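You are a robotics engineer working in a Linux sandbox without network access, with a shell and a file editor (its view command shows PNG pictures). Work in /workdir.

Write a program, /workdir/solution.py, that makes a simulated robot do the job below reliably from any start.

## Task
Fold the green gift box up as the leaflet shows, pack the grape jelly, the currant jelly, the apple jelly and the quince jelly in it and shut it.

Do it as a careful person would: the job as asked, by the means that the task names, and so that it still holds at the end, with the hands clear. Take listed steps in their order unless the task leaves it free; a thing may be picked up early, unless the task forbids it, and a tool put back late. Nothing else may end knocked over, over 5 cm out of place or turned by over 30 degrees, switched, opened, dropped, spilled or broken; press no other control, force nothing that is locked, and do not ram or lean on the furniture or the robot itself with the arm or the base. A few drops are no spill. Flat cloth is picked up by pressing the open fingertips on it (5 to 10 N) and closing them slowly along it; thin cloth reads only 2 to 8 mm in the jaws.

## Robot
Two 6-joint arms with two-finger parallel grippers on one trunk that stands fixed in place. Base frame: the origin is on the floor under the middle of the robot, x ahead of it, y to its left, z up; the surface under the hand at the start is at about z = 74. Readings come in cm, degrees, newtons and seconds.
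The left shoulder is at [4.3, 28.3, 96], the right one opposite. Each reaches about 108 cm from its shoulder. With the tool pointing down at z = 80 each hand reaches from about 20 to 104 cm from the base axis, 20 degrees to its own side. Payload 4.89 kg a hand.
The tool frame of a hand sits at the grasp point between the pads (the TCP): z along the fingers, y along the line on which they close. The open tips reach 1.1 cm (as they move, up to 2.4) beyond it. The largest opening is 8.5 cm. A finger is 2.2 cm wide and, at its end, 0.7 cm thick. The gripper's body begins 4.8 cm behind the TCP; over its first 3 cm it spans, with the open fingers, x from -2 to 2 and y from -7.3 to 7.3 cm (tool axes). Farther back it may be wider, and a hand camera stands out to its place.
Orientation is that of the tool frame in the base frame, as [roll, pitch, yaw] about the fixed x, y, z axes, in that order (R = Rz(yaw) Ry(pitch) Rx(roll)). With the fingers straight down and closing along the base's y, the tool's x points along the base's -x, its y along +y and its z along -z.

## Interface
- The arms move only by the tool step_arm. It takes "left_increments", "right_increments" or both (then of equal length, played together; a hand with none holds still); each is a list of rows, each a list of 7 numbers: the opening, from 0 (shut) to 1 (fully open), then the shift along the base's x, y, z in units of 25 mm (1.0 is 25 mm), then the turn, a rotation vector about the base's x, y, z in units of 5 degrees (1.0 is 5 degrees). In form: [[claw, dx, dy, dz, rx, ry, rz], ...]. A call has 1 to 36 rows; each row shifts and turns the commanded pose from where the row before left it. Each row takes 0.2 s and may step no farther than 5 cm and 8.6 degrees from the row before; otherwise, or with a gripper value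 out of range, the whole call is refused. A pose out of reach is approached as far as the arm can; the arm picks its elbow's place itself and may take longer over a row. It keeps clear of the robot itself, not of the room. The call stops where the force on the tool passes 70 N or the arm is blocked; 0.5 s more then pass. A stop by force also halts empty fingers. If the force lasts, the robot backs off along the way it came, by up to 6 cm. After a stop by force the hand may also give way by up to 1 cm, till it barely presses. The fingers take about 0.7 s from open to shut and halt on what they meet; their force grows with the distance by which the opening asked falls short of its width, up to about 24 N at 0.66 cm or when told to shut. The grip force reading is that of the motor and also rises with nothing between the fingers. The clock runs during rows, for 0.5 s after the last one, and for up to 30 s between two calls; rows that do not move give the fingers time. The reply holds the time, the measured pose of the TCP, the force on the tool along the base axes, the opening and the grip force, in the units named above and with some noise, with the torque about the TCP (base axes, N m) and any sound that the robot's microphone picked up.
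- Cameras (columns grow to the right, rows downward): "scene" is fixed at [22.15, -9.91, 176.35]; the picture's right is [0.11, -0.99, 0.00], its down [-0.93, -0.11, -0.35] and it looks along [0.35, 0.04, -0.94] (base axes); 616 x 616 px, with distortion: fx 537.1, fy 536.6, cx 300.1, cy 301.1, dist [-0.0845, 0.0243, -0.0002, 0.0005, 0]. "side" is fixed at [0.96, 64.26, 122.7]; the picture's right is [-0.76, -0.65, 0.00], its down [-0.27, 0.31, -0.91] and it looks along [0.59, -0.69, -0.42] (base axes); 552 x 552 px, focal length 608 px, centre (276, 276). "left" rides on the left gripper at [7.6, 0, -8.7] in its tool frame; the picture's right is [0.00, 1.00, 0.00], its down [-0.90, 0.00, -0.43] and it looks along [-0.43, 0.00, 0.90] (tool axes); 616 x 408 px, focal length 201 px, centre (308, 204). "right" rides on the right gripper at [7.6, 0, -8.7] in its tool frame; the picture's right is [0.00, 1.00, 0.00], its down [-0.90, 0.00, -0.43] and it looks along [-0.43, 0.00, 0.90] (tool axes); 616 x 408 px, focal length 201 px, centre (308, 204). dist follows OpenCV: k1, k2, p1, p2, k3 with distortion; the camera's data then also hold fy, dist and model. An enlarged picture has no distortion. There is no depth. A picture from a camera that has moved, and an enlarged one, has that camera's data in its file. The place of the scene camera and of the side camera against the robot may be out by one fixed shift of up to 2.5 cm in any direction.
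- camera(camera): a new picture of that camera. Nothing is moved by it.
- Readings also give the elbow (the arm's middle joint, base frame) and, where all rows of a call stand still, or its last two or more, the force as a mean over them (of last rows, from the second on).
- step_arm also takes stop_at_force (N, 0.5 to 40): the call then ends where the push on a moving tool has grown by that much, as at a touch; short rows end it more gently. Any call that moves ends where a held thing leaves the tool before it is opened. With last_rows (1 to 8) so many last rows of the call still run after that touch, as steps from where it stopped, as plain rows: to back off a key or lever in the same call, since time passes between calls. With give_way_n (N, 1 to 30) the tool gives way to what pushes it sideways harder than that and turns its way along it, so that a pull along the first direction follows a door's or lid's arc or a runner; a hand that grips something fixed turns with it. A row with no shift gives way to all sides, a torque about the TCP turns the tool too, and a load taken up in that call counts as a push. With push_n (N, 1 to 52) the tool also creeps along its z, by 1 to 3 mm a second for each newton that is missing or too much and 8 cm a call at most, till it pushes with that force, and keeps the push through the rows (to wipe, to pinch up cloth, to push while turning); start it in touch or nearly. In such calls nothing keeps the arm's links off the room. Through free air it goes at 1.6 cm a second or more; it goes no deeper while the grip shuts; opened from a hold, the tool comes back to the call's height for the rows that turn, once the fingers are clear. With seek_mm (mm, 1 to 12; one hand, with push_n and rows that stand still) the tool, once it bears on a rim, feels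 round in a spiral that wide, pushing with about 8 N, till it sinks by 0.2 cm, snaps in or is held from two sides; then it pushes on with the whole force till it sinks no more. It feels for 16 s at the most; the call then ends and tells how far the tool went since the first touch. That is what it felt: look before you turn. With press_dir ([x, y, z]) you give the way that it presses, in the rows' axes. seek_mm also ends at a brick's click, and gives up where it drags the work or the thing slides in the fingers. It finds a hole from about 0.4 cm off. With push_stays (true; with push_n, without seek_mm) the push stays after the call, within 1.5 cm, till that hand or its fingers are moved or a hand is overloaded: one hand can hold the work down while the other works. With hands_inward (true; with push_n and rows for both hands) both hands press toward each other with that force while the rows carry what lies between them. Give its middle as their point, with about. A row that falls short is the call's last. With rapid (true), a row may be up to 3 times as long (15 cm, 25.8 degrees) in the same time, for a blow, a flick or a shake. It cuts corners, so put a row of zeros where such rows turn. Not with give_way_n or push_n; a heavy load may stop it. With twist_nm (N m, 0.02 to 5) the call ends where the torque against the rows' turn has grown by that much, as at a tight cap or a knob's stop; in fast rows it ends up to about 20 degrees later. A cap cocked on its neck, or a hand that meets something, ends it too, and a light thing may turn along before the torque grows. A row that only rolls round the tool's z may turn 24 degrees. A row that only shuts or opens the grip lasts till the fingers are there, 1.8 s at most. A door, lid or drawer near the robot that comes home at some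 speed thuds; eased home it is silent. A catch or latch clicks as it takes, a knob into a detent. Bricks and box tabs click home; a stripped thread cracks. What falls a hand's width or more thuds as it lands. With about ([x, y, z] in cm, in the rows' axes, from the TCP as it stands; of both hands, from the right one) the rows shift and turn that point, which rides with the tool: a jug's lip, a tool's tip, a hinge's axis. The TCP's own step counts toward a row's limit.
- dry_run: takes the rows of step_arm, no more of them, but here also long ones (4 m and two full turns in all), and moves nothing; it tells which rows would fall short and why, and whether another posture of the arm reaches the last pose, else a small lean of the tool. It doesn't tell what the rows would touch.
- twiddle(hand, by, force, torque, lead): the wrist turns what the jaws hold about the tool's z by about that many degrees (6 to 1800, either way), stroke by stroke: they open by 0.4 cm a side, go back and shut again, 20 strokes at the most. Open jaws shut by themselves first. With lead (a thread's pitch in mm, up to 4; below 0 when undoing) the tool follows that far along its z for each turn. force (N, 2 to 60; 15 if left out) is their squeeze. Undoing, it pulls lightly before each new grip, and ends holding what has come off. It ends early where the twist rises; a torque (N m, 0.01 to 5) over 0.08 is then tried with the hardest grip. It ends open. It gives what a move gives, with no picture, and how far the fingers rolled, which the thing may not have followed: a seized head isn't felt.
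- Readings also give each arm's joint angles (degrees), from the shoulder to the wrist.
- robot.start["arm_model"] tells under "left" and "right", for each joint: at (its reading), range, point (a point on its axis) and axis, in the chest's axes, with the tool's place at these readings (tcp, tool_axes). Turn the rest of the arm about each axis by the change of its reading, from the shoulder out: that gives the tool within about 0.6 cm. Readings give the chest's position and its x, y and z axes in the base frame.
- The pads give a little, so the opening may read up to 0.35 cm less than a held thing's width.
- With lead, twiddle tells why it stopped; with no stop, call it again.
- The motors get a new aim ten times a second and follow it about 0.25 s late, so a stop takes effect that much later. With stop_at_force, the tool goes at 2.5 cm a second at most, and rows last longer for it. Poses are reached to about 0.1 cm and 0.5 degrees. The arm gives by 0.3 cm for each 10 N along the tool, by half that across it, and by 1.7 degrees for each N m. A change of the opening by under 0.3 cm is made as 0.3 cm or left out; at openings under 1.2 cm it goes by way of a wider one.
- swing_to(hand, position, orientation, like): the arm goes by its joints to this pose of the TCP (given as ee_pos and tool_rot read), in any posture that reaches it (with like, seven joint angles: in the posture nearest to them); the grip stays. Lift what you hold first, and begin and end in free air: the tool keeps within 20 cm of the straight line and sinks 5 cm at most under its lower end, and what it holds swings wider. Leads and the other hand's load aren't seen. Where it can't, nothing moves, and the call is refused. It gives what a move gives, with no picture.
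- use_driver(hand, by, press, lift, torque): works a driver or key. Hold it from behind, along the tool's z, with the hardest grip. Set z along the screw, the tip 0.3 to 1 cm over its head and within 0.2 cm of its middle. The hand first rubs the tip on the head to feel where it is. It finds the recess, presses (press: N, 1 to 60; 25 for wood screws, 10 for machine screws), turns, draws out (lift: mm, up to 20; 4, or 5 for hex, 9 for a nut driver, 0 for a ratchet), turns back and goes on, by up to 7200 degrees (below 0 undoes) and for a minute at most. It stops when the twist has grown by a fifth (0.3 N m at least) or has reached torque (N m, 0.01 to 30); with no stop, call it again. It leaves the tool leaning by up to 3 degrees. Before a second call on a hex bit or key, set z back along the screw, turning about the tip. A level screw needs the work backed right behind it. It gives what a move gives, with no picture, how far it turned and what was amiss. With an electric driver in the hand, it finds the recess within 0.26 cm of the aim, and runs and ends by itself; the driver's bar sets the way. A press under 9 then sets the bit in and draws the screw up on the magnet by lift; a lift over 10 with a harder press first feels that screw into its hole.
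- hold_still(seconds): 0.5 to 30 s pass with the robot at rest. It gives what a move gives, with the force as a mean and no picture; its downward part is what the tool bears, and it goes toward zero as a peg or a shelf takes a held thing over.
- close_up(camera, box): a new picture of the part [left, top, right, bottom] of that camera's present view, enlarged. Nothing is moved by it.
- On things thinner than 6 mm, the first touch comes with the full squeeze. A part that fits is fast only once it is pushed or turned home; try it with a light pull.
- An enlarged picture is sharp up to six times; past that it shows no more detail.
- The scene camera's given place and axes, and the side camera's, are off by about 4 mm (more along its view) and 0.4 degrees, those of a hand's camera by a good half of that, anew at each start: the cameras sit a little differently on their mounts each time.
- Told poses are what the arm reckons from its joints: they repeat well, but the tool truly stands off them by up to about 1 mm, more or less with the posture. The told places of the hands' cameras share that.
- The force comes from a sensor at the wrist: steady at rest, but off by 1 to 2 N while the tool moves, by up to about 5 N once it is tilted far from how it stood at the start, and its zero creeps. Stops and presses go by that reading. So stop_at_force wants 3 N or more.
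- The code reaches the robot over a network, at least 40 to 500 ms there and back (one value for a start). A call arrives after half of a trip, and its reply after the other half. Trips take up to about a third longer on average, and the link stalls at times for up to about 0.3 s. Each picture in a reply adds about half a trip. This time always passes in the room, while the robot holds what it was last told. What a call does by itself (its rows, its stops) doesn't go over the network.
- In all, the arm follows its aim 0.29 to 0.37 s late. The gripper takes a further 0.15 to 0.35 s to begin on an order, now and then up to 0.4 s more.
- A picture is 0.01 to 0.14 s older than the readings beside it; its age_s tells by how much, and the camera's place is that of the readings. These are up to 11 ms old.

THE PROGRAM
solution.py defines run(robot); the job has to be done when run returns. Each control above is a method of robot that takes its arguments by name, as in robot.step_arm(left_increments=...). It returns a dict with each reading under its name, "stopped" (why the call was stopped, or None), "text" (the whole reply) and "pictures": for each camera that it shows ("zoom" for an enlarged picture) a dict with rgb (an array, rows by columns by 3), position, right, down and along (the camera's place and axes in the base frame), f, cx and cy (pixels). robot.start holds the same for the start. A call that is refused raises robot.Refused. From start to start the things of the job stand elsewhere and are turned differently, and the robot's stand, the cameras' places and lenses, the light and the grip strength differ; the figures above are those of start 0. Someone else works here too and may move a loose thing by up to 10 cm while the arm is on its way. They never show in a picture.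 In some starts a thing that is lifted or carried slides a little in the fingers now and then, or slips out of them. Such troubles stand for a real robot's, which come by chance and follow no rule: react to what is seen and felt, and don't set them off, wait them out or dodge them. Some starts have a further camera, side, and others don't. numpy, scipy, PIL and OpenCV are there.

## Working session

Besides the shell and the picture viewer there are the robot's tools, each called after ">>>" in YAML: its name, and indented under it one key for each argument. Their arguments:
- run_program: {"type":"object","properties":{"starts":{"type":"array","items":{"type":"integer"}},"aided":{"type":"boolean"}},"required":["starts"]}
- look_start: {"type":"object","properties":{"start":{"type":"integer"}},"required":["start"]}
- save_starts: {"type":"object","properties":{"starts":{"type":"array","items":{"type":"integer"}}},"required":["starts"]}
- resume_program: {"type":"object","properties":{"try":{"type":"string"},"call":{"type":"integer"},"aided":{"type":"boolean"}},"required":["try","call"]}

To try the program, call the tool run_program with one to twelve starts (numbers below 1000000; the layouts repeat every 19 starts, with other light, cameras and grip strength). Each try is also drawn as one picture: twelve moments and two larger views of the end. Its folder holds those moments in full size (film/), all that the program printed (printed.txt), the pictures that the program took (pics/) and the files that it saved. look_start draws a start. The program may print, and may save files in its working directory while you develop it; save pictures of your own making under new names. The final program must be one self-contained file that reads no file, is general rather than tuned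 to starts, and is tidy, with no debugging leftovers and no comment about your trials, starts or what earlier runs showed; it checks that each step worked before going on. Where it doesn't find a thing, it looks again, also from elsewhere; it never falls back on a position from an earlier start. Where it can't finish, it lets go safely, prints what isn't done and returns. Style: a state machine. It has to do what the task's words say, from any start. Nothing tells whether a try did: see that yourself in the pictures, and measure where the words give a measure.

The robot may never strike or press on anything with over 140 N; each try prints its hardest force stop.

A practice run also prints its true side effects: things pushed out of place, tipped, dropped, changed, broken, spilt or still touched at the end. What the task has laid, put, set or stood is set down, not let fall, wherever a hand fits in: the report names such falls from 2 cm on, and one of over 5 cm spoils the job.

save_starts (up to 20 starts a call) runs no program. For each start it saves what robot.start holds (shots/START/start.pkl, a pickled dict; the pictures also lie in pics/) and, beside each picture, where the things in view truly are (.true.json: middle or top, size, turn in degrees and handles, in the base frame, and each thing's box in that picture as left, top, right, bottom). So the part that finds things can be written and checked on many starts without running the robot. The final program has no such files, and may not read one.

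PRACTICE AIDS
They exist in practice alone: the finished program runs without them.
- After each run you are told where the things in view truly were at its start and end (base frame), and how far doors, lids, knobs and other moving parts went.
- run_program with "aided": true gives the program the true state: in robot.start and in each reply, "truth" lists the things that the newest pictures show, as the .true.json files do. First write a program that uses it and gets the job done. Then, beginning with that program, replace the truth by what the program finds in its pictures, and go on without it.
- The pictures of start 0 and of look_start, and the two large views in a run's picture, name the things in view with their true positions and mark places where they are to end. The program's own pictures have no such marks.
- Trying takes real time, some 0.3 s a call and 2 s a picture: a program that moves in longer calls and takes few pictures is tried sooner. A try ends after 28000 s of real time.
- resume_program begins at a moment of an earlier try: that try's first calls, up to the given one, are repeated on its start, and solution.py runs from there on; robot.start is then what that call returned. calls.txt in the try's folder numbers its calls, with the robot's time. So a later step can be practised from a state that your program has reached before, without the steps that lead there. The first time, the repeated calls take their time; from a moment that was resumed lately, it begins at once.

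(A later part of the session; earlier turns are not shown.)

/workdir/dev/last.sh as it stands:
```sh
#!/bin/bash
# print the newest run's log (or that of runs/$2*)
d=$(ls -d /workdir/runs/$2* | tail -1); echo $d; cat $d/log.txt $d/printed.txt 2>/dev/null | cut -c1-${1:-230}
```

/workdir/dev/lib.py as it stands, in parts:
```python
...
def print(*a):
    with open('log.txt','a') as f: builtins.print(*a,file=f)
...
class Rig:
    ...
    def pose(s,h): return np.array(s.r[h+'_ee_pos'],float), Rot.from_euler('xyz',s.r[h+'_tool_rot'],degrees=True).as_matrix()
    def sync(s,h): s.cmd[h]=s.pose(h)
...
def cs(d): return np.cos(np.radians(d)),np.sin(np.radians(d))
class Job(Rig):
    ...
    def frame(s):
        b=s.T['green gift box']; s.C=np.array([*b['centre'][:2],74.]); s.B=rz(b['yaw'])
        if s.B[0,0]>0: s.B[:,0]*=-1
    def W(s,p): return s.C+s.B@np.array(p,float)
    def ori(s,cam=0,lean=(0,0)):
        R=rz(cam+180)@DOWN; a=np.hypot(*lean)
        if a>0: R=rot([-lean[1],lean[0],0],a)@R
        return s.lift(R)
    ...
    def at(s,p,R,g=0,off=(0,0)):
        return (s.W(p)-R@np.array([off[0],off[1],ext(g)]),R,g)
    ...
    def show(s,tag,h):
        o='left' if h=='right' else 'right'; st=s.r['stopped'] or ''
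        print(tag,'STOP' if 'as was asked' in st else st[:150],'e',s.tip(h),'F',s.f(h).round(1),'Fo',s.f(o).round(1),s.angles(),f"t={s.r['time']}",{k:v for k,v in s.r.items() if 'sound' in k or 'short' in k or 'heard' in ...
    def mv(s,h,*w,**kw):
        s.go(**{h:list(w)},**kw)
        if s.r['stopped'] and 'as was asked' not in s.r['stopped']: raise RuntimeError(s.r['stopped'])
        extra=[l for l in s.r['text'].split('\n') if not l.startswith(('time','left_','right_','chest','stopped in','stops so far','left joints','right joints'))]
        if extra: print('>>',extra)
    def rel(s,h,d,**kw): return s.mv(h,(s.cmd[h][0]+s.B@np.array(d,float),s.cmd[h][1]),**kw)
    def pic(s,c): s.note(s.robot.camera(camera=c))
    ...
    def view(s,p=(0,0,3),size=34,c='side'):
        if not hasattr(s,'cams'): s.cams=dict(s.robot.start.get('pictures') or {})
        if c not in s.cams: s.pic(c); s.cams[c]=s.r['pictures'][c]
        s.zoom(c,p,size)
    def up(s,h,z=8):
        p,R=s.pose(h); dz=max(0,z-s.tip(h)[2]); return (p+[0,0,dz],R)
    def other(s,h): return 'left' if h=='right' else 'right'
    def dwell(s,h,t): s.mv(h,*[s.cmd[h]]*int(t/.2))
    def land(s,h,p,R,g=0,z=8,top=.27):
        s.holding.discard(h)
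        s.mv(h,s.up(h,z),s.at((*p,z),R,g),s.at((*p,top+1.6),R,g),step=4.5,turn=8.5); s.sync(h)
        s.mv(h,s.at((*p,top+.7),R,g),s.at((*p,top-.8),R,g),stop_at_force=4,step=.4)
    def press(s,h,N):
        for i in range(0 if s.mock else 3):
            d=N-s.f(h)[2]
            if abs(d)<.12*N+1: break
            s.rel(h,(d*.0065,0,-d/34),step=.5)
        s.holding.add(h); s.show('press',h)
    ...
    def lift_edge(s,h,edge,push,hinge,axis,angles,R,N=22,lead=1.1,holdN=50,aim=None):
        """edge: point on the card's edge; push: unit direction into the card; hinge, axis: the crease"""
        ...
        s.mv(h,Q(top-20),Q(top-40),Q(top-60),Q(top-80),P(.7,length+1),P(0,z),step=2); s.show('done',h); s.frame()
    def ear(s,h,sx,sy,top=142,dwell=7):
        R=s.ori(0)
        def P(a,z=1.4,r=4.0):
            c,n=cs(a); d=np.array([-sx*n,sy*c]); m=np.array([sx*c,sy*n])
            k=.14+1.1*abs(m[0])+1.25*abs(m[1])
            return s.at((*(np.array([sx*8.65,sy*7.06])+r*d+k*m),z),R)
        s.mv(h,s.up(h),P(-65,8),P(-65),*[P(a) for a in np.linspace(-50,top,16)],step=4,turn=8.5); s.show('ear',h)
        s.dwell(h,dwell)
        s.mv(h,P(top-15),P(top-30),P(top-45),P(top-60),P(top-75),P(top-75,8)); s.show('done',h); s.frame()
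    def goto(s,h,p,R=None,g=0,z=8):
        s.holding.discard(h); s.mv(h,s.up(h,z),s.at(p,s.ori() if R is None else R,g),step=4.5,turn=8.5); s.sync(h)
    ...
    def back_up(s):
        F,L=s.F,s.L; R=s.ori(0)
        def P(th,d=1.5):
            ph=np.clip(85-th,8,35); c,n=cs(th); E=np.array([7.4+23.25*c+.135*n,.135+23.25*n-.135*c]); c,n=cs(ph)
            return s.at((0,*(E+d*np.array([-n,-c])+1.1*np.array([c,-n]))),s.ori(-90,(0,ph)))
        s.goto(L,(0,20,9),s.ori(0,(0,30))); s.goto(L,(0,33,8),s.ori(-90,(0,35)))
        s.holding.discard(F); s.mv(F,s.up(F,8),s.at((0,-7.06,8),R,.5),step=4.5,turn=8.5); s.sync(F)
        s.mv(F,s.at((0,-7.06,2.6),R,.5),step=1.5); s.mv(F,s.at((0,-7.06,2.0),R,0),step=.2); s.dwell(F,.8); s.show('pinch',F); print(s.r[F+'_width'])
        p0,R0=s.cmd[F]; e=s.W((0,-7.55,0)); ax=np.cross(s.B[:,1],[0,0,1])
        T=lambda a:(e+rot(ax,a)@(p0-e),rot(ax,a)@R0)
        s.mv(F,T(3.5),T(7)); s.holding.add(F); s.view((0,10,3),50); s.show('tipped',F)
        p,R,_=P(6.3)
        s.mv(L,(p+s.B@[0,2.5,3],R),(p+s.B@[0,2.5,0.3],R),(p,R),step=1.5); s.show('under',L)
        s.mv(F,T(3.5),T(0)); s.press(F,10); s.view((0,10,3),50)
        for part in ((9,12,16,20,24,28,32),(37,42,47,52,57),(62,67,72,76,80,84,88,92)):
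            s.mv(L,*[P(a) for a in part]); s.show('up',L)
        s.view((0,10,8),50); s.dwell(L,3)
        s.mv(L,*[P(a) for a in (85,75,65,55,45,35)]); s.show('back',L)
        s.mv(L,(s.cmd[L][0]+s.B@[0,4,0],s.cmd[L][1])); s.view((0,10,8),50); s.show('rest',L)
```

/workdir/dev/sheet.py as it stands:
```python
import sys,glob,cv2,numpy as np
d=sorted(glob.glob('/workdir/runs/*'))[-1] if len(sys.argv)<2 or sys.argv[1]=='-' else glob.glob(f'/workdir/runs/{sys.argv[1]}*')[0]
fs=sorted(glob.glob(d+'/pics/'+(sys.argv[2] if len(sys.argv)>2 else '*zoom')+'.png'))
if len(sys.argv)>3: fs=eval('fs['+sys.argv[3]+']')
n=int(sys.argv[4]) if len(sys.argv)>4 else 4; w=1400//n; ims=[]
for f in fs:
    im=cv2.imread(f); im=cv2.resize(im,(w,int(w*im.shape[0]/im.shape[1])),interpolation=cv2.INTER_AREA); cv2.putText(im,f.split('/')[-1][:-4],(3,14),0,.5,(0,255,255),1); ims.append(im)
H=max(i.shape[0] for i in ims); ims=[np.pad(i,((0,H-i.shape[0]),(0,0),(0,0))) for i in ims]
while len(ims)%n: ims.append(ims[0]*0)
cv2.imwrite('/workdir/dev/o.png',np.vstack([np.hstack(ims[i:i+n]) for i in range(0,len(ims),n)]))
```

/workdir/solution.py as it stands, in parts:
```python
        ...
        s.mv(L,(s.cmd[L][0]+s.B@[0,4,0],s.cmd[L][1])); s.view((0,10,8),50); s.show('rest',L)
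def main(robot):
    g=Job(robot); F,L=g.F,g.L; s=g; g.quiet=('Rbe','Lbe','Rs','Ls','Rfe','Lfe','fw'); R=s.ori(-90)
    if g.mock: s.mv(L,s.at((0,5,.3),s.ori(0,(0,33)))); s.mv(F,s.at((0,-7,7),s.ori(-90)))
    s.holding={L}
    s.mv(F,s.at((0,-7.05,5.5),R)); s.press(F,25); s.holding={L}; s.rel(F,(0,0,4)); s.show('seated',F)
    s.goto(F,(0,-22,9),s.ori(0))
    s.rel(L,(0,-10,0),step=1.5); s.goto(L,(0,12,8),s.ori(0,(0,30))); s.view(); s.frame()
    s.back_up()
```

View /workdir/dev/o.png

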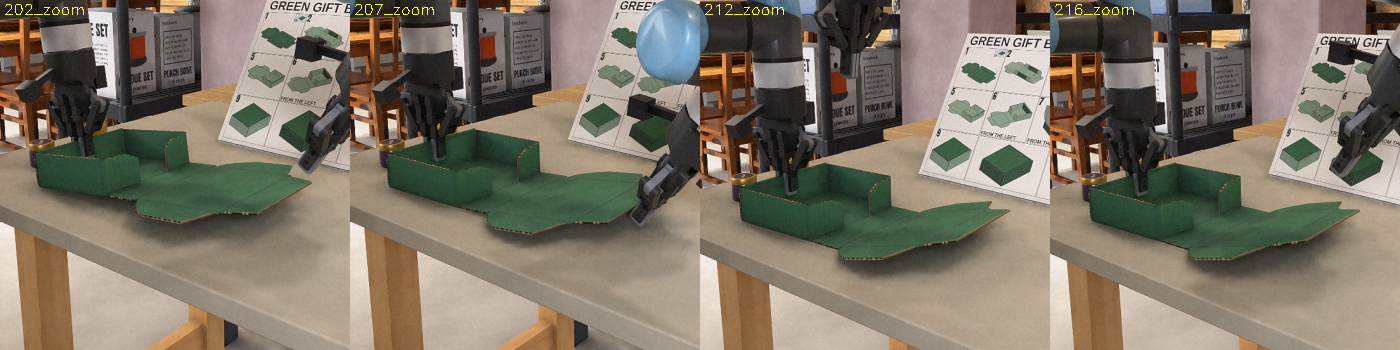

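```bash
cd /workdir && grep -n close_up runs/028_start9/calls.txt | tail -6; python3 - <<'E'
s=open('dev/lib.py').read()
s=s.replace("def ear(s,h,sx,sy,top=142,dwell=7):","def ear(s,h,sx,sy,top=155,dwell=7,a0=-65):")
s=s.replace("P(-65,8),P(-65),*[P(a) for a in np.linspace(-50,top,16)]","P(a0,8),P(a0),*[P(a) for a in np.linspace(a0+15,top,int((top-a0)/13))]")
s=s.replace("P(top-60),P(top-75),P(top-75,8))","P(top-60),P(top-80),P(top-80,8))")
s=s.replace("s.show('up',L)","s.view((0,10,8),50); s.show('up',L)").replace("s.view((0,10,8),50); s.dwell(L,3)","s.dwell(L,3)")
s+='''    def lid_down(s):
        F,L=s.F,s.L; R=s.ori(0,(0,-30))
        s.holding.discard(F); s.mv(F,*[(*s.pose(F),.45)]*3); s.mv(F,s.up(F,8))
        s.goto(L,(0,36,12),s.ori(0))
        def P(th,r=10.5): c,n=cs(th); return s.at((0,7.4+r*c-.6*n,.135+r*n+.6*c),R)
        s.mv(F,s.at((0,2,14),R),P(70),*[P(a) for a in (60,50,40,30,20,10,5)]); s.sync(F)
        s.mv(F,s.at((0,17.9,-.5),R),stop_at_force=6,step=.4); s.view((0,10,3),50); s.show('flat',F)
    def flap(s):
        R=s.ori(0)
        s.lift_edge(s.L,(0,30.65),(0,-1),(0,26.32),(1,0),[(3,6,10,14,19,25),(32,40,48,57,66,75,85,95)],R,N=24,lead=1.1)
        s.view((0,20,3),34); s.show('flap',s.L)
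'''
open('dev/lib.py','w').write(s)
open('dev/e19.py','w').write('''def main(robot):
    g=Job(robot); F,L=g.F,g.L; s=g; g.quiet=('Rs','Ls','Rfe','Lfe','fw','wt','iw'); R=s.ori(-90)
    if g.mock: s.mv(L,s.at((0,12,8),s.ori(0,(0,30)))); s.mv(F,s.at((0,-22,9),s.ori(0)))
    s.goto(L,(-5,12,8)); s.land(F,(0,-1),s.ori(0,(0,-25))); s.press(F,20)
    for sx in (-1,1): s.ear(L,sx,1,a0=60)
    s.goto(F,(0,-7,9)); s.view(); s.frame()
    s.back_up()
    s.lid_down()
''')
E
cat dev/lib.py dev/e19.py > solution.py; python3 dev/mock.py 9 68 1 180
```

```text
144:144 286.6 s close_up
154:154 300.8 s close_up
162:162 314.1 s close_up
167:167 320.2 s close_up
171:171 327.2 s close_up
175:175 335.8 s close_up
calls 32 time 85call 6: clear 0.7 ('knuck', 'knuck', 9, 11) reach err 0.0 ear:165 < main:252 < run:9
call 8: clear 0.7 ('knuck', 'knuck', 0, 8) reach err 0.0 ear:167 < main:252 < run:9
call 9: clear 0.8 ('knuck', 'knuck', 10, 13) reach err 0.0 ear:165 < main:252 < run:9
call 11: clear 0.7 ('knuck', 'knuck', 0, 8) reach err 0.0 ear:167 < main:252 < run:9
```

```bash
cd /workdir && sed -i 's/s.land(F,(0,-1),s.ori(0,(0,-25)))/s.land(F,(0,-2),s.ori(0,(0,-30)))/' dev/e19.py; cat dev/lib.py dev/e19.py > solution.py; python3 dev/mock.py 9 68 1 180
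```

```text
calls 32 time 85
```

>>> resume_program:
  try: "028_start9"
  call: 154
  aided: true

```text
start 9: the program ran to its end; ended at 387 s after 42 calls; force stops 0; side effects: jelly box lid is still touched; picture: runs/029_start9/film.png
truly, at the start (base frame, cm): green gift box middle [74.7, -4.5, 74.1], turned -177.0 degrees; grape jelly middle [65.4, 17.2, 76.0], turned 47.0 degrees; green gift box inside top [74.7, -4.7, 74.3], turned -177.0 degrees; currant jelly middle [86.6, -45.1, 76.0], turned -155.0 degrees; apple jelly middle [78.8, 20.2, 76.0], turned 85.0 degrees; quince jelly middle [82.4, -37.7, 76.0], turned 5.0 degrees; green gift box inner wall middle [74.0, 11.2, 74.1], turned to -0.0 degrees (shut 90.0, open 0.0); green gift box right front ear middle [63.1, 5.0, 74.1], turned to -0.0 degrees (shut 90.0, open 0.0); green gift box wall top middle [74.2, 8.3, 74.1], turned to -0.0 degrees (shut 90.0, open 0.0); green gift box lid flap middle [76.0, -32.9, 74.1], turned to 0.0 degrees (shut 90.0, open 0.0); green gift box front wall middle [74.3, 5.4, 74.1], turned to -0.0 degrees (shut 90.0, open 0.0); green gift box right lid wing middle [65.5, -24.7, 74.1], turned to 0.0 degrees (shut 90.0, open 0.0); green gift box lid middle [75.6, -23.9, 74.1], turned to 0.0 degrees (shut 90.0, open 0.0); yellow round brick middle [64.5, -60.7, 75.2], turned -86.0 degrees; green gift box right side middle [63.5, -5.0, 74.1], turned to -0.0 degrees (shut 90.0, open 0.0); green gift box left front ear middle [85.5, 6.0, 74.1], turned to -0.0 degrees (shut 90.0, open 0.0)
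truly, at the end (base frame, cm): green gift box middle [67.7, 0.1, 78.2], turned -177.0 degrees; grape jelly middle [65.4, 17.3, 76.0], turned 48.0 degrees; green gift box inside top [67.7, -0.1, 78.2], turned -177.0 degrees; currant jelly middle [86.6, -45.1, 76.0], turned -155.0 degrees; apple jelly middle [78.8, 20.2, 76.0], turned 85.0 degrees; quince jelly middle [82.4, -37.7, 76.0], turned 5.0 degrees; green gift box lid middle [68.8, -18.1, 74.1], turned to -0.0 degrees (shut 90.0, open 0.0); green gift box back wall middle [68.2, -8.7, 74.1], turned to 32.8 degrees (shut 90.0, open 0.0); green gift box right back ear middle [62.4, -7.6, 76.5], turned to 89.4 degrees (shut 90.0, open 0.0); green gift box left back ear middle [73.9, -6.9, 76.4], turned to 89.4 degrees (shut 90.0, open 0.0); green gift box right lid wing middle [58.7, -19.0, 74.2], turned to 0.0 degrees (shut 90.0, open 0.0); green gift box left lid wing middle [78.9, -17.9, 74.2], turned to 0.0 degrees (shut 90.0, open 0.0); green gift box lid flap middle [69.3, -27.1, 74.2], turned to 1.4 degrees (shut 90.0, open 0.0); green gift box right side middle [59.2, -1.8, 80.3], turned to 90.1 degrees (shut 90.0, open 0.0); green gift box left side middle [76.4, -0.8, 80.3], turned to 90.5 degrees (shut 90.0, open 0.0); green gift box wall top middle [67.6, 3.3, 86.3], turned to 93.0 degrees (shut 90.0, open 0.0)
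truly, parts that move: green gift box inner wall turns from 90 (shut) to 0 (open) degrees: -0 at the start, -0 to 98.5 on the way, 86.2 at the end; green gift box right front ear turns from 90 (shut) to 0 (open) degrees: -0 at the start, -0 to 89.8 on the way, 89.6 at the end; green gift box wall top turns from 90 (shut) to 0 (open) degrees: -0 at the start, -0 to 95 on the way, 93 at the end; green gift box lid flap turns from 90 (shut) to 0 (open) degrees: 0 at the start, 0 to 2.7 on the way, 1.4 at the end; green gift box front wall turns from 90 (shut) to 0 (open) degrees: -0 at the start, -0 to 90.2 on the way, 89.5 at the end; green gift box right lid wing turns from 90 (shut) to 0 (open) degrees: 0 at the start, 0 to 0 on the way, 0 at the end; green gift box lid turns from 90 (shut) to 0 (open) degrees: 0 at the start, -0.3 to 13.8 on the way, -0 at the end; green gift box right side turns from 90 (shut) to 0 (open) degrees: -0 at the start, -0 to 90.1 on the way, 90.1 at the end
```

```bash
cd /workdir && dev/last.sh; python3 dev/sheet.py - '*zoom' '-8:' 4
```

```text
/workdir/runs/029_start9
press  e [-0.01 -1.9   2.76] F [-2.5  0.8 16.8] Fo [ 0.   0.1 -0.6] Rbe=82 Lbe=82 | [67.6, 1.2, 74.2] -177.0 t0 t=308.9 
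ear  e [-5.43  4.16  1.4 ] F [ 0.4  0.5 -0.6] Fo [-2.6  0.9 16.7] Rbe=82 Lbe=151 | [67.6, 1.2, 74.2] -177.0 t0 t=312.0 
done  e [-5.18  9.66  8.03] F [ 0.4 -0.2 -0.6] Fo [-2.7  0.9 16.7] Rbe=82 Lbe=90 | [67.6, 1.2, 74.2] -177.0 t0 t=322.4 
ear  e [5.48 4.18 1.42] F [-0.6  0.3 -0.3] Fo [-2.1  0.5 17.1] Rbe=151 Lbe=90 | [67.6, 1.2, 74.2] -177.0 t0 t=325.9 
done  e [5.23 9.7  8.01] F [ 0.2  0.1 -0.5] Fo [-2.1  0.6 17. ] Rbe=90 Lbe=90 | [67.6, 1.2, 74.2] -177.0 t0 t=336.4 
pinch  e [-0.03 -7.09  2.22] F [ 1.2 -0.8  5.6] Fo [1.9 0.2 0.1] Rbe=90 Lbe=90 | [67.6, 1.3, 74.2] -177.0 t0 t=351.1 
0.96
tipped  e [-0.03 -7.31  2.25] F [-1.5  0.1  3. ] Fo [ 2.2 -0.2 -0.5] Rbe=90 Lbe=90 | [67.6, 1.4, 75.0] -177.0 t7 t=352.4 
under  e [ 0.02 30.56  0.72] F [2.3 0.7 0.1] Fo [-1.4 -1.   4.4] Rbe=90 Lbe=90 | [67.6, 1.3, 75.0] -177.0 t7 t=355.1 
press  e [-0.09 -7.12  2.22] F [-1.7 -0.9  9.6] Fo [ 2.3  0.9 -0.2] Rbe=90 Lbe=90 lid=3 | [67.7, 1.3, 74.2] -177.0 t0 t=357.4 
up  e [ 0.07 27.28 10.49] F [ 2.3  1.5 -0.3] Fo [-1.  -1.1  9. ] Rbe=90 Lbe=90 lid=14 flap=3 | [67.7, 1.3, 74.2] -177.0 t1 t=360.1 
up  e [ 0.02 20.49 17.79] F [ 1.5  0.9 -0.6] Fo [-0.1 -1.1  8. ] Rbe=90 Lbe=90 lid=14 flap=3 | [67.7, 1.3, 74.3] -177.0 t1 t=362.3 
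up  e [ 0.03  7.58 21.76] F [ 1.   0.8 -0.3] Fo [-0.7 -0.8  8.7] Rbe?=90 Lbe?=90 bw=84 lid=11 flap=3 | [67.7, 1.3, 74.2] -177.0 t1 t=365.1 
back  e [ 0.02 26.54 11.51] F [ 2.1  0.2 -0.2] Fo [-0.6 -0.8  8.1] Rbe=90 Lbe=90 bw?=84 flap=1 | [67.7, 1.3, 74.2] -177.0 t0 t=372.4 
rest  e [ 0.05 30.51 11.54] F [ 2.5  0.1 -0.6] Fo [-0.3 -0.7  7.5] Rbe=90 Lbe=90 bw?=84 flap=1 | [67.7, 1.3, 74.2] -177.0 t0 t=373.7 
flat  e [-0.01 17.87  0.48] F [ 0.4 -0.7  2.2] Fo [ 0.4 -0.5  0.1] Rbe=89 Lbe=89 bw=33 flap=1 | [67.7, 0.1, 78.2] -177.0 t33 t=386.4 
```

View /workdir/dev/o.png

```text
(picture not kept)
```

```bash
cd /workdir
tail -1 runs/029_start9/calls.txt
python3 - <<'E'
s=open('dev/lib.py').read()
i=s.index("    def flap(s):")
s=s[:i]+'''    def over(s,h,hinge,out,length,top,R,r=3.2,dwell=7,z=8):
        hinge=np.array([*hinge,0.]); o=np.array([*out,0.]); Z=np.array([0,0,1.])
        P=lambda d,z:s.at(hinge+o*(d+1.1)+Z*z,R)
        Q=lambda a:P(r*cs(a)[0]+.14*cs(a)[1],.14+r*cs(a)[1]-.14*cs(a)[0])
        s.mv(h,P(0,length+1.2),P(length+.5,length+1.2),P(length+.5,length*.4),P(length*.7,length*.4),*[Q(a) for a in np.linspace(65,top,10)],step=2); s.view((0,20,3),34); s.show('over',h)
        s.dwell(h,dwell)
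        s.mv(h,*[Q(a) for a in np.linspace(top-20,85,5)],P(.7,length+1),P(0,z),step=2); s.view((0,20,3),34); s.show('done',h)
    def lidframe(s):
        c=np.array([*s.T['green gift box lid']['centre'][:2],74.]); s.C=c-s.B@[0,19.42,0]
    def flap(s):
        R=s.ori(90)
        s.lift_edge(s.L,(0,30.65),(0,-1),(0,26.32),(1,0),[(3,6,10,14,19,25),(32,40,48,57,66,75,85,95)],R,N=24,lead=1.1)
        s.view((0,20,3),34); s.lidframe()
        s.over(s.L,(0,26.32),(0,1),4.33,176,R)
    def wing(s,sx):
        R=s.ori(0)
        s.lift_edge(s.L,(12.55*sx,21.5),(-sx,0),(8.22*sx,0),(0,-sx),[(3,6,10,14,19,25),(32,40,48,57,66,75,85,95)],R,N=24)
        s.view((0,20,3),34); s.lidframe()
        s.over(s.L,(8.22*sx,23),(sx,0),4.33,166,R)
'''
open('dev/lib.py','w').write(s)
open('dev/e20.py','w').write('''def main(robot):
    g=Job(robot); F,L=g.F,g.L; s=g; g.quiet=('Rs','Ls','Rfe','Lfe','fw','wt','iw','Rbe','Lbe')
    if g.mock: s.mv(L,s.at((0,36,12),s.ori(0))); s.mv(F,s.at((0,17.9,.3),s.ori(0,(0,-30))))
    else: s.view((0,20,3),34); s.lidframe()
    s.flap()
    s.wing(-1)
    s.goto(L,(0,30,8),s.ori(0)); s.goto(L,(14,26,8),s.ori(0))
    s.wing(1)
''')
E
cat dev/lib.py dev/e20.py > solution.py; python3 dev/mock.py 9 68 1 180
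```

```text
196 386.6 s close_up
calls 28 time 89
```

>>> resume_program:
  try: "029_start9"
  call: 196
  aided: true

```text
start 9: the program ran to its end; ended at 491 s after 49 calls; force stops 0; side effects: jelly box lid is still touched; picture: runs/030_start9/film.png
truly, at the start (base frame, cm): green gift box middle [74.7, -4.5, 74.1], turned -177.0 degrees; grape jelly middle [65.4, 17.2, 76.0], turned 47.0 degrees; green gift box inside top [74.7, -4.7, 74.3], turned -177.0 degrees; currant jelly middle [86.6, -45.1, 76.0], turned -155.0 degrees; apple jelly middle [78.8, 20.2, 76.0], turned 85.0 degrees; quince jelly middle [82.4, -37.7, 76.0], turned 5.0 degrees; green gift box inner wall middle [74.0, 11.2, 74.1], turned to -0.0 degrees (shut 90.0, open 0.0); green gift box right front ear middle [63.1, 5.0, 74.1], turned to -0.0 degrees (shut 90.0, open 0.0); green gift box wall top middle [74.2, 8.3, 74.1], turned to -0.0 degrees (shut 90.0, open 0.0); green gift box lid flap middle [76.0, -32.9, 74.1], turned to 0.0 degrees (shut 90.0, open 0.0); green gift box front wall middle [74.3, 5.4, 74.1], turned to -0.0 degrees (shut 90.0, open 0.0); green gift box right lid wing middle [65.5, -24.7, 74.1], turned to 0.0 degrees (shut 90.0, open 0.0); green gift box lid middle [75.6, -23.9, 74.1], turned to 0.0 degrees (shut 90.0, open 0.0); yellow round brick middle [64.5, -60.7, 75.2], turned -86.0 degrees; green gift box right side middle [63.5, -5.0, 74.1], turned to -0.0 degrees (shut 90.0, open 0.0); green gift box left front ear middle [85.5, 6.0, 74.1], turned to -0.0 degrees (shut 90.0, open 0.0)
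truly, at the end (base frame, cm): green gift box middle [67.7, 0.1, 78.2], turned -177.0 degrees; grape jelly middle [65.4, 17.3, 76.0], turned 48.0 degrees; green gift box inside top [67.7, -0.2, 78.2], turned -177.0 degrees; currant jelly middle [86.6, -45.1, 76.0], turned -155.0 degrees; apple jelly middle [78.8, 20.2, 76.0], turned 85.0 degrees; quince jelly middle [82.4, -37.7, 76.0], turned 5.0 degrees; green gift box lid middle [68.7, -18.2, 74.1], turned to 0.1 degrees (shut 90.0, open 0.0); green gift box back wall middle [68.2, -8.7, 74.1], turned to 32.8 degrees (shut 90.0, open 0.0); green gift box right lid wing middle [60.8, -18.9, 76.1], turned to 97.5 degrees (shut 90.0, open 0.0); green gift box left lid wing middle [76.7, -18.0, 76.1], turned to 96.8 degrees (shut 90.0, open 0.0); green gift box lid flap middle [69.0, -24.6, 76.2], turned to 102.7 degrees (shut 90.0, open 0.0); green gift box right back ear middle [62.3, -7.6, 76.5], turned to 89.4 degrees (shut 90.0, open 0.0); green gift box left back ear middle [73.9, -7.0, 76.4], turned to 89.4 degrees (shut 90.0, open 0.0); green gift box right side middle [59.2, -1.8, 80.3], turned to 90.1 degrees (shut 90.0, open 0.0); green gift box left side middle [76.4, -0.9, 80.3], turned to 90.5 degrees (shut 90.0, open 0.0); green gift box inner wall middle [67.5, 4.3, 84.0], turned to 86.2 degrees (shut 90.0, open 0.0)
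truly, parts that move: green gift box inner wall turns from 90 (shut) to 0 (open) degrees: -0 at the start, -0 to 91.3 on the way, 86.2 at the end; green gift box right front ear turns from 90 (shut) to 0 (open) degrees: -0 at the start, -0 to 89.6 on the way, 89.6 at the end; green gift box wall top turns from 90 (shut) to 0 (open) degrees: -0 at the start, -0 to 95 on the way, 93 at the end; green gift box lid flap turns from 90 (shut) to 0 (open) degrees: 0 at the start, 0 to 172 on the way, 102.7 at the end; green gift box front wall turns from 90 (shut) to 0 (open) degrees: -0 at the start, -0 to 90 on the way, 89.5 at the end; green gift box right lid wing turns from 90 (shut) to 0 (open) degrees: 0 at the start, 0 to 163.8 on the way, 97.5 at the end; green gift box lid turns from 90 (shut) to 0 (open) degrees: 0 at the start, -0.3 to 13.8 on the way, 0.1 at the end; green gift box right side turns from 90 (shut) to 0 (open) degrees: -0 at the start, -0 to 90.1 on the way, 90.1 at the end
```

```bash
cd /workdir && dev/last.sh; python3 dev/sheet.py - '*zoom' '-8:' 4
```

```text
/workdir/runs/030_start9
table STOP e [-0.02 32.53 -0.02] F [-0.  -0.2  0.8] Fo [-0.3 -0.6  1.1] bw=33 flap=1 | [67.7, 0.1, 78.2] -177.0 t33 t=393.2 
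press  e [ 0.15 17.83  0.33] F [-5.3 -3.3 41.9] Fo [ 0.1 -0.1  0. ] bw=33 flap=1 | [67.7, 0.1, 78.2] -177.0 t33 t=397.1 
in  e [ 0.03 31.73 -0.01] F [-0.6  8.8  0.6] Fo [-5.2 -3.6 42.3] bw=33 flap=1 | [67.7, 0.1, 78.2] -177.0 t33 t=398.8 
in  e [ 0.04 31.73 -0.  ] F [ 0.8 21.7  1.2] Fo [-5.1 -3.9 42. ] bw=33 flap=1 | [67.7, 0.1, 78.2] -177.0 t33 t=400.3 
arc  e [ 0.03 31.33  1.7 ] F [ 0.4 18.7  3.1] Fo [-5.4 -4.1 42.1] bw=33 flap=25 | [67.7, 0.1, 78.2] -177.0 t33 t=402.4 
arc  e [ 0.02 27.23  3.73] F [-1.2  3.1 -0.6] Fo [-5.1 -3.3 42.1] bw=33 flap=96 | [67.7, 0.1, 78.2] -177.0 t33 t=404.9 
over  e [ 0.01 24.17  0.7 ] F [-0.6  2.3  4.8] Fo [-4.6 -5.9 44.1] bw=33 flap=172 | [67.7, 0.1, 78.2] -177.0 t33 t=409.5 
done  e [ 0.02 27.39  7.91] F [ 0.3 -0.1  0.1] Fo [-4.3 -6.1 44.5] bw=33 flap=103 | [67.7, 0.1, 78.2] -177.0 t33 t=421.4 
table STOP e [-14.33  21.47  -0.03] F [0.3 0.3 2.3] Fo [ 2.9 -1.2  5.8] bw=33 flap=103 | [67.7, 0.1, 78.2] -177.0 t33 t=427.6 
press  e [ 0.21 17.81  0.35] F [-3.  -6.7 44.6] Fo [ 0.3 -1.   0.5] bw=33 flap=103 | [67.7, 0.1, 78.2] -177.0 t33 t=431.4 
in  e [-13.54  21.47  -0.  ] F [-10.3   0.2  -0.3] Fo [-2.6 -7.1 45. ] bw=33 flap=103 | [67.7, 0.1, 78.2] -177.0 t33 t=433.1 
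in  e [-13.52  21.5   -0.  ] F [-21.2   0.    0.7] Fo [-1.9 -6.9 45.6] bw=33 flap=103 | [67.7, 0.1, 78.2] -177.0 t33 t=434.6 
arc  e [-13.13  21.51   1.62] F [-18.8  -0.2   2.1] Fo [-1.3 -6.6 45.2] bw=33 Lw=22 flap=103 | [67.7, 0.1, 78.2] -177.0 t33 t=436.7 
arc  e [-9.08 21.46  3.54] F [-3.5  0.5  1.7] Fo [-1.4 -5.  45.1] bw=33 Lw=94 flap=103 | [67.7, 0.1, 78.2] -177.0 t33 t=439.2 
over  e [-6.25 22.95  1.26] F [-1.1  0.8  2.5] Fo [-1.1 -4.7 44.9] bw=33 Lw=162 flap=103 | [67.7, 0.1, 78.2] -177.0 t33 t=444.1 
done  e [-9.26 22.9   8.  ] F [ 0.3 -0.2  0. ] Fo [-1.2 -4.7 44.5] bw=33 Lw=97 flap=103 | [67.7, 0.1, 78.2] -177.0 t33 t=455.0 
table STOP e [14.29 21.61 -0.03] F [ 1.  -0.5  3.4] Fo [ 2.3 -1.6  5.8] bw=33 Lw=97 flap=103 | [67.7, 0.1, 78.2] -177.0 t33 t=462.9 
press  e [ 0.17 17.87  0.39] F [-1.6 -6.2 43.8] Fo [-0.5  0.1  1.5] bw=33 Lw=97 flap=103 | [67.7, 0.1, 78.2] -177.0 t33 t=466.8 
in  e [13.6  21.5  -0.02] F [ 9.9 -2.5  4.4] Fo [-2.5 -5.9 43.2] bw=33 Lw=97 flap=103 | [67.7, 0.1, 78.2] -177.0 t33 t=468.5 
in  e [13.6  21.5  -0.01] F [21.9 -1.7  9.8] Fo [-3.2 -5.4 42.7] bw=33 Lw=97 flap=103 | [67.7, 0.1, 78.2] -177.0 t33 t=470.0 
arc  e [13.27 21.54  1.65] F [20.6 -1.8  3.3] Fo [-3.1 -5.5 42.7] bw=33 Rw=23 Lw=97 flap=103 | [67.7, 0.1, 78.2] -177.0 t33 t=472.1 
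arc  e [ 9.18 21.56  3.89] F [ 3.1 -0.4 -0.6] Fo [-2.  -6.  43.7] bw=33 Rw=94 Lw=97 flap=103 | [67.7, 0.1, 78.2] -177.0 t33 t=474.6 
over  e [ 6.27 22.98  1.18] F [1.9 0.3 2.9] Fo [-2.1 -5.9 43.5] bw=33 Rw=163 Lw=97 flap=103 | [67.7, 0.1, 78.2] -177.0 t33 t=479.4 
done  e [ 9.37 23.01  7.98] F [-0.1 -0.1 -0.5] Fo [-2.3 -6.  43.6] bw=33 Rw=98 Lw=97 flap=103 | [67.7, 0.1, 78.2] -177.0 t33 t=490.4 
```

View /workdir/dev/o.png

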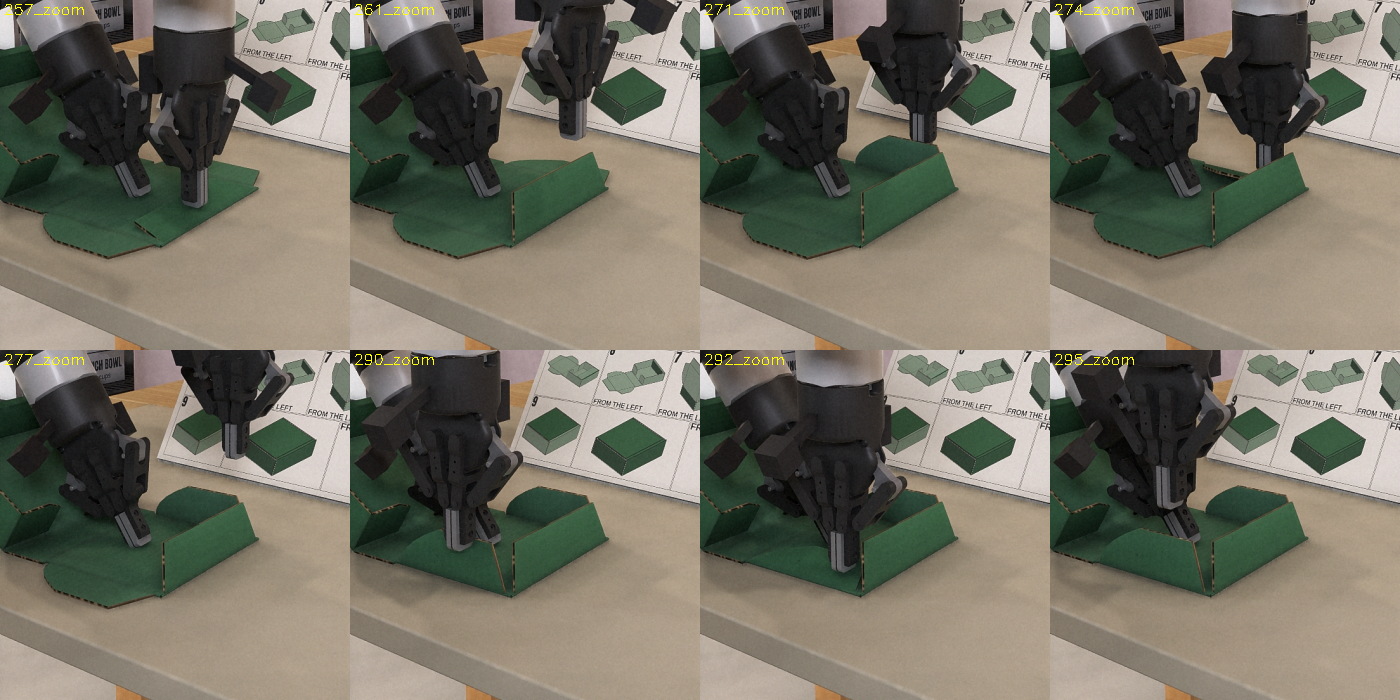

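```bash
cd /workdir
tail -1 runs/030_start9/calls.txt
python3 - <<'E'
s=open('dev/lib.py').read()
s+='''    def lid_free(s):
        F,L=s.F,s.L; R=s.ori(0,(0,-30))
        def P(th,r=10.5): c,n=cs(th); return s.at((0,7.4+r*c-.6*n,.135+r*n+.6*c),R)
        s.goto(L,(16,34,12),s.ori(0)); s.holding.discard(F)
        s.mv(F,*[P(a) for a in range(4,49,4)],P(60),s.at((0,2,14),R)); s.sync(F); s.view((0,10,3),50); s.frame(); s.show('free',F)
    def pack(s,name,slot):
        j=np.array(s.T[name]['centre']); h='left' if j[1]>0 else 'right'; o=s.other(h)
        cam=-90 if h==s.F else -90
        R=s.ori(cam); q=lambda p,g:(np.array(p)-R[:,2]*0,R,g)
        s.mv(h,s.up(h,22),q([*j[:2],98],.9),step=4.5,turn=8.5); s.sync(h)
        s.mv(h,q([*j[:2],81],.9),q([*j[:2],77.2],.9),step=3); s.mv(h,q([*j[:2],77.2],.3)); s.dwell(h,.8); s.show('grip',h); print(s.r[h+'_width'])
        t=s.W((*slot,0)); s.mv(h,q([*j[:2],98],.3),q([*t[:2],98],.3),q([*t[:2],79],.3),step=4); s.dwell(h,.6); s.show('over',h)
        s.mv(h,q([*t[:2],76.8],.3),stop_at_force=4,step=.4); s.show('down',h)
        s.mv(h,*[(*s.cmd[h],.6)]*4); s.mv(h,s.up(h,10)); s.mv(h,s.up(h,22),q([60,30 if h=='left' else -30,98],.9),step=4.5); s.view((0,5,3),40)
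    def shut(s):
        F,L=s.F,s.L
        def P(th,d=2.,E=18.9):
            ph=np.clip(85-th,0,35); c,n=cs(th); E=np.array([7.4+E*c+.135*n,.135+E*n-.135*c]); c,n=cs(ph)
            return s.at((0,*(E+d*np.array([-n,-c])+1.1*np.array([c,-n]))),s.ori(-90,(0,ph)))
        def Q(g,r=11.5):
            c,n=cs(g); return s.at((0,7.4-r*n+.135*c+1.1,5.265+r*c+.135*n),s.ori(-90))
        s.goto(F,(0,-9.5,9),s.ori(0,(0,-35)),z=22); s.mv(F,s.at((0,-9.5,1.5),s.ori(0,(0,-35))),s.at((0,-8.3,1.5),s.ori(0,(0,-35)))); s.holding.add(F)
        p,R,_=P(25); s.mv(L,s.up(L,22),(p+s.B@[0,5,15],R,0),(p+s.B@[0,5,0],R),(p,R),step=4,turn=8.5); s.sync(L)
        s.mv(L,*[P(a) for a in range(30,91,5)]); s.view((0,5,6),40); s.show('up',L)
        for part in ((5,10,15,20,25,30),(35,40,45,50,55,60),(64,68),(72,76),(80,84),(87,90),(92,)):
            s.mv(L,*[Q(a) for a in part]); s.view((0,0,5),30); s.show(f'lid{part[-1]}',L)
        s.press(L,20); s.holding.discard(L); s.dwell(L,5); s.rel(L,(0,0,1),step=.3); s.view((0,0,5),30); s.show('rel',L)
        s.rel(L,(0,0,4),step=.5); s.view((0,0,5),30); s.show('rel',L)
'''
open('dev/lib.py','w').write(s)
open('dev/e21.py','w').write('''def main(robot):
    g=Job(robot); F,L=g.F,g.L; s=g; g.quiet=('Rs','Ls','Rfe','Lfe','fw','wt','iw','Rbe','Lbe')
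    if g.mock: s.mv(L,s.at((9.4,23,8),s.ori(0))); s.mv(F,s.at((0,17.9,.3),s.ori(0,(0,-30))))
    else: s.view((0,20,3),34); s.lidframe()
    s.lid_free()
    if not g.mock: s.pic('scene'); s.pic('side')
    for n,p in (('grape',(3.4,-1.4)),('currant',(3.4,3.4)),('apple',(-3.4,-1.4)),('quince',(-3.4,3.4))): s.pack(n+' jelly',p)
    s.frame(); s.shut()
''')
E
cat dev/lib.py dev/e21.py > solution.py; python3 dev/mock.py 9 68 1 180
```

```text
245 490.6 s close_up
calls 58 time 136call 53: clear 1.4 ('base', 'cam', 1, 2) reach err 0.0 shut:288 < main:298 < run:9
call 54: clear 0.6 ('base', 'cam', 1, 2) reach err 0.0 shut:288 < main:298 < run:9
call 55: clear 0.4 ('base', 'cam', 0, 1) reach err 0.0 shut:288 < main:298 < run:9
call 57: clear 0.5 ('base', 'cam', 0, 4) reach err 0.0 shut:289 < main:298 < run:9
call 58: clear 1.2 ('base', 'cam', 0, 8) reach err 0.0 shut:290 < main:298 < run:9
```

```bash
cd /workdir && python3 - <<'E'
s=open('dev/lib.py').read()
s=s.replace("s.show(f'lid{part[-1]}',L)\n","s.show(f'lid{part[-1]}',L)\n            if part[-1]==60: s.holding.discard(F); s.rel(F,(0,-1,1)); s.rel(F,(0,-6,7))\n")
open('dev/lib.py','w').write(s)
E
cat dev/lib.py dev/e21.py > solution.py; python3 dev/mock.py 9 68 1 180
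```

```text
calls 60 time 139call 60: clear 1.4 ('knuck', 'cam', 2, 8) reach err 0.0 shut:291 < main:299 < run:9
```

>>> resume_program:
  try: "030_start9"
  call: 245
  aided: true

```text
start 9: the program ran to its end; ended at 639 s after 80 calls; force stops 0; side effects: jelly box lid is still touched; picture: runs/031_start9/film.png
truly, at the start (base frame, cm): green gift box middle [74.7, -4.5, 74.1], turned -177.0 degrees; grape jelly middle [65.4, 17.2, 76.0], turned 47.0 degrees; green gift box inside top [74.7, -4.7, 74.3], turned -177.0 degrees; currant jelly middle [86.6, -45.1, 76.0], turned -155.0 degrees; apple jelly middle [78.8, 20.2, 76.0], turned 85.0 degrees; quince jelly middle [82.4, -37.7, 76.0], turned 5.0 degrees; green gift box inner wall middle [74.0, 11.2, 74.1], turned to -0.0 degrees (shut 90.0, open 0.0); green gift box right front ear middle [63.1, 5.0, 74.1], turned to -0.0 degrees (shut 90.0, open 0.0); green gift box wall top middle [74.2, 8.3, 74.1], turned to -0.0 degrees (shut 90.0, open 0.0); green gift box lid flap middle [76.0, -32.9, 74.1], turned to 0.0 degrees (shut 90.0, open 0.0); green gift box front wall middle [74.3, 5.4, 74.1], turned to -0.0 degrees (shut 90.0, open 0.0); green gift box right lid wing middle [65.5, -24.7, 74.1], turned to 0.0 degrees (shut 90.0, open 0.0); green gift box lid middle [75.6, -23.9, 74.1], turned to 0.0 degrees (shut 90.0, open 0.0); yellow round brick middle [64.5, -60.7, 75.2], turned -86.0 degrees; green gift box right side middle [63.5, -5.0, 74.1], turned to -0.0 degrees (shut 90.0, open 0.0); green gift box left front ear middle [85.5, 6.0, 74.1], turned to -0.0 degrees (shut 90.0, open 0.0)
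truly, at the end (base frame, cm): green gift box middle [67.6, 1.4, 74.1], turned -177.0 degrees; grape jelly middle [64.1, 1.3, 76.3], turned 48.0 degrees; currant jelly middle [64.4, -3.3, 76.3], turned -155.0 degrees; quince jelly middle [71.2, -3.1, 76.3], turned 5.0 degrees; green gift box lid flap middle [67.3, 7.0, 81.1], turned to 102.4 degrees (shut 90.0, open 0.0); green gift box lid middle [67.6, 0.3, 81.2], turned to 77.5 degrees (shut 90.0, open 0.0); green gift box wall top middle [67.2, 8.5, 79.2], turned to 92.9 degrees (shut 90.0, open 0.0); green gift box inner wall middle [67.2, 8.1, 76.7], turned to 86.3 degrees (shut 90.0, open 0.0); green gift box front wall middle [67.2, 8.8, 76.7], turned to 89.5 degrees (shut 90.0, open 0.0); green gift box right lid wing middle [59.6, 0.7, 79.5], turned to 97.3 degrees (shut 90.0, open 0.0); green gift box left lid wing middle [75.5, 1.6, 79.5], turned to 96.7 degrees (shut 90.0, open 0.0); green gift box right side middle [58.9, 1.0, 76.7], turned to 90.1 degrees (shut 90.0, open 0.0); green gift box left side middle [76.2, 1.9, 76.7], turned to 90.5 degrees (shut 90.0, open 0.0); green gift box back wall middle [68.0, -6.2, 76.7], turned to 86.0 degrees (shut 90.0, open 0.0); green gift box right back ear middle [62.2, -6.0, 76.7], turned to 89.4 degrees (shut 90.0, open 0.0); green gift box left back ear middle [73.7, -5.4, 76.7], turned to 89.4 degrees (shut 90.0, open 0.0)
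truly, parts that move: green gift box inner wall turns from 90 (shut) to 0 (open) degrees: -0 at the start, -0 to 86.3 on the way, 86.3 at the end; green gift box right front ear turns from 90 (shut) to 0 (open) degrees: -0 at the start, -0 to -0 on the way, -0 at the end; green gift box wall top turns from 90 (shut) to 0 (open) degrees: -0 at the start, -0 to 93 on the way, 92.9 at the end; green gift box lid flap turns from 90 (shut) to 0 (open) degrees: 0 at the start, 0 to 172 on the way, 102.4 at the end; green gift box front wall turns from 90 (shut) to 0 (open) degrees: -0 at the start, -0 to 89.5 on the way, 89.5 at the end; green gift box right lid wing turns from 90 (shut) to 0 (open) degrees: 0 at the start, 0 to 163.8 on the way, 97.3 at the end; green gift box lid turns from 90 (shut) to 0 (open) degrees: 0 at the start, -0.2 to 93 on the way, 77.5 at the end; green gift box right side turns from 90 (shut) to 0 (open) degrees: -0 at the start, -0 to 90.1 on the way, 90.1 at the end
```

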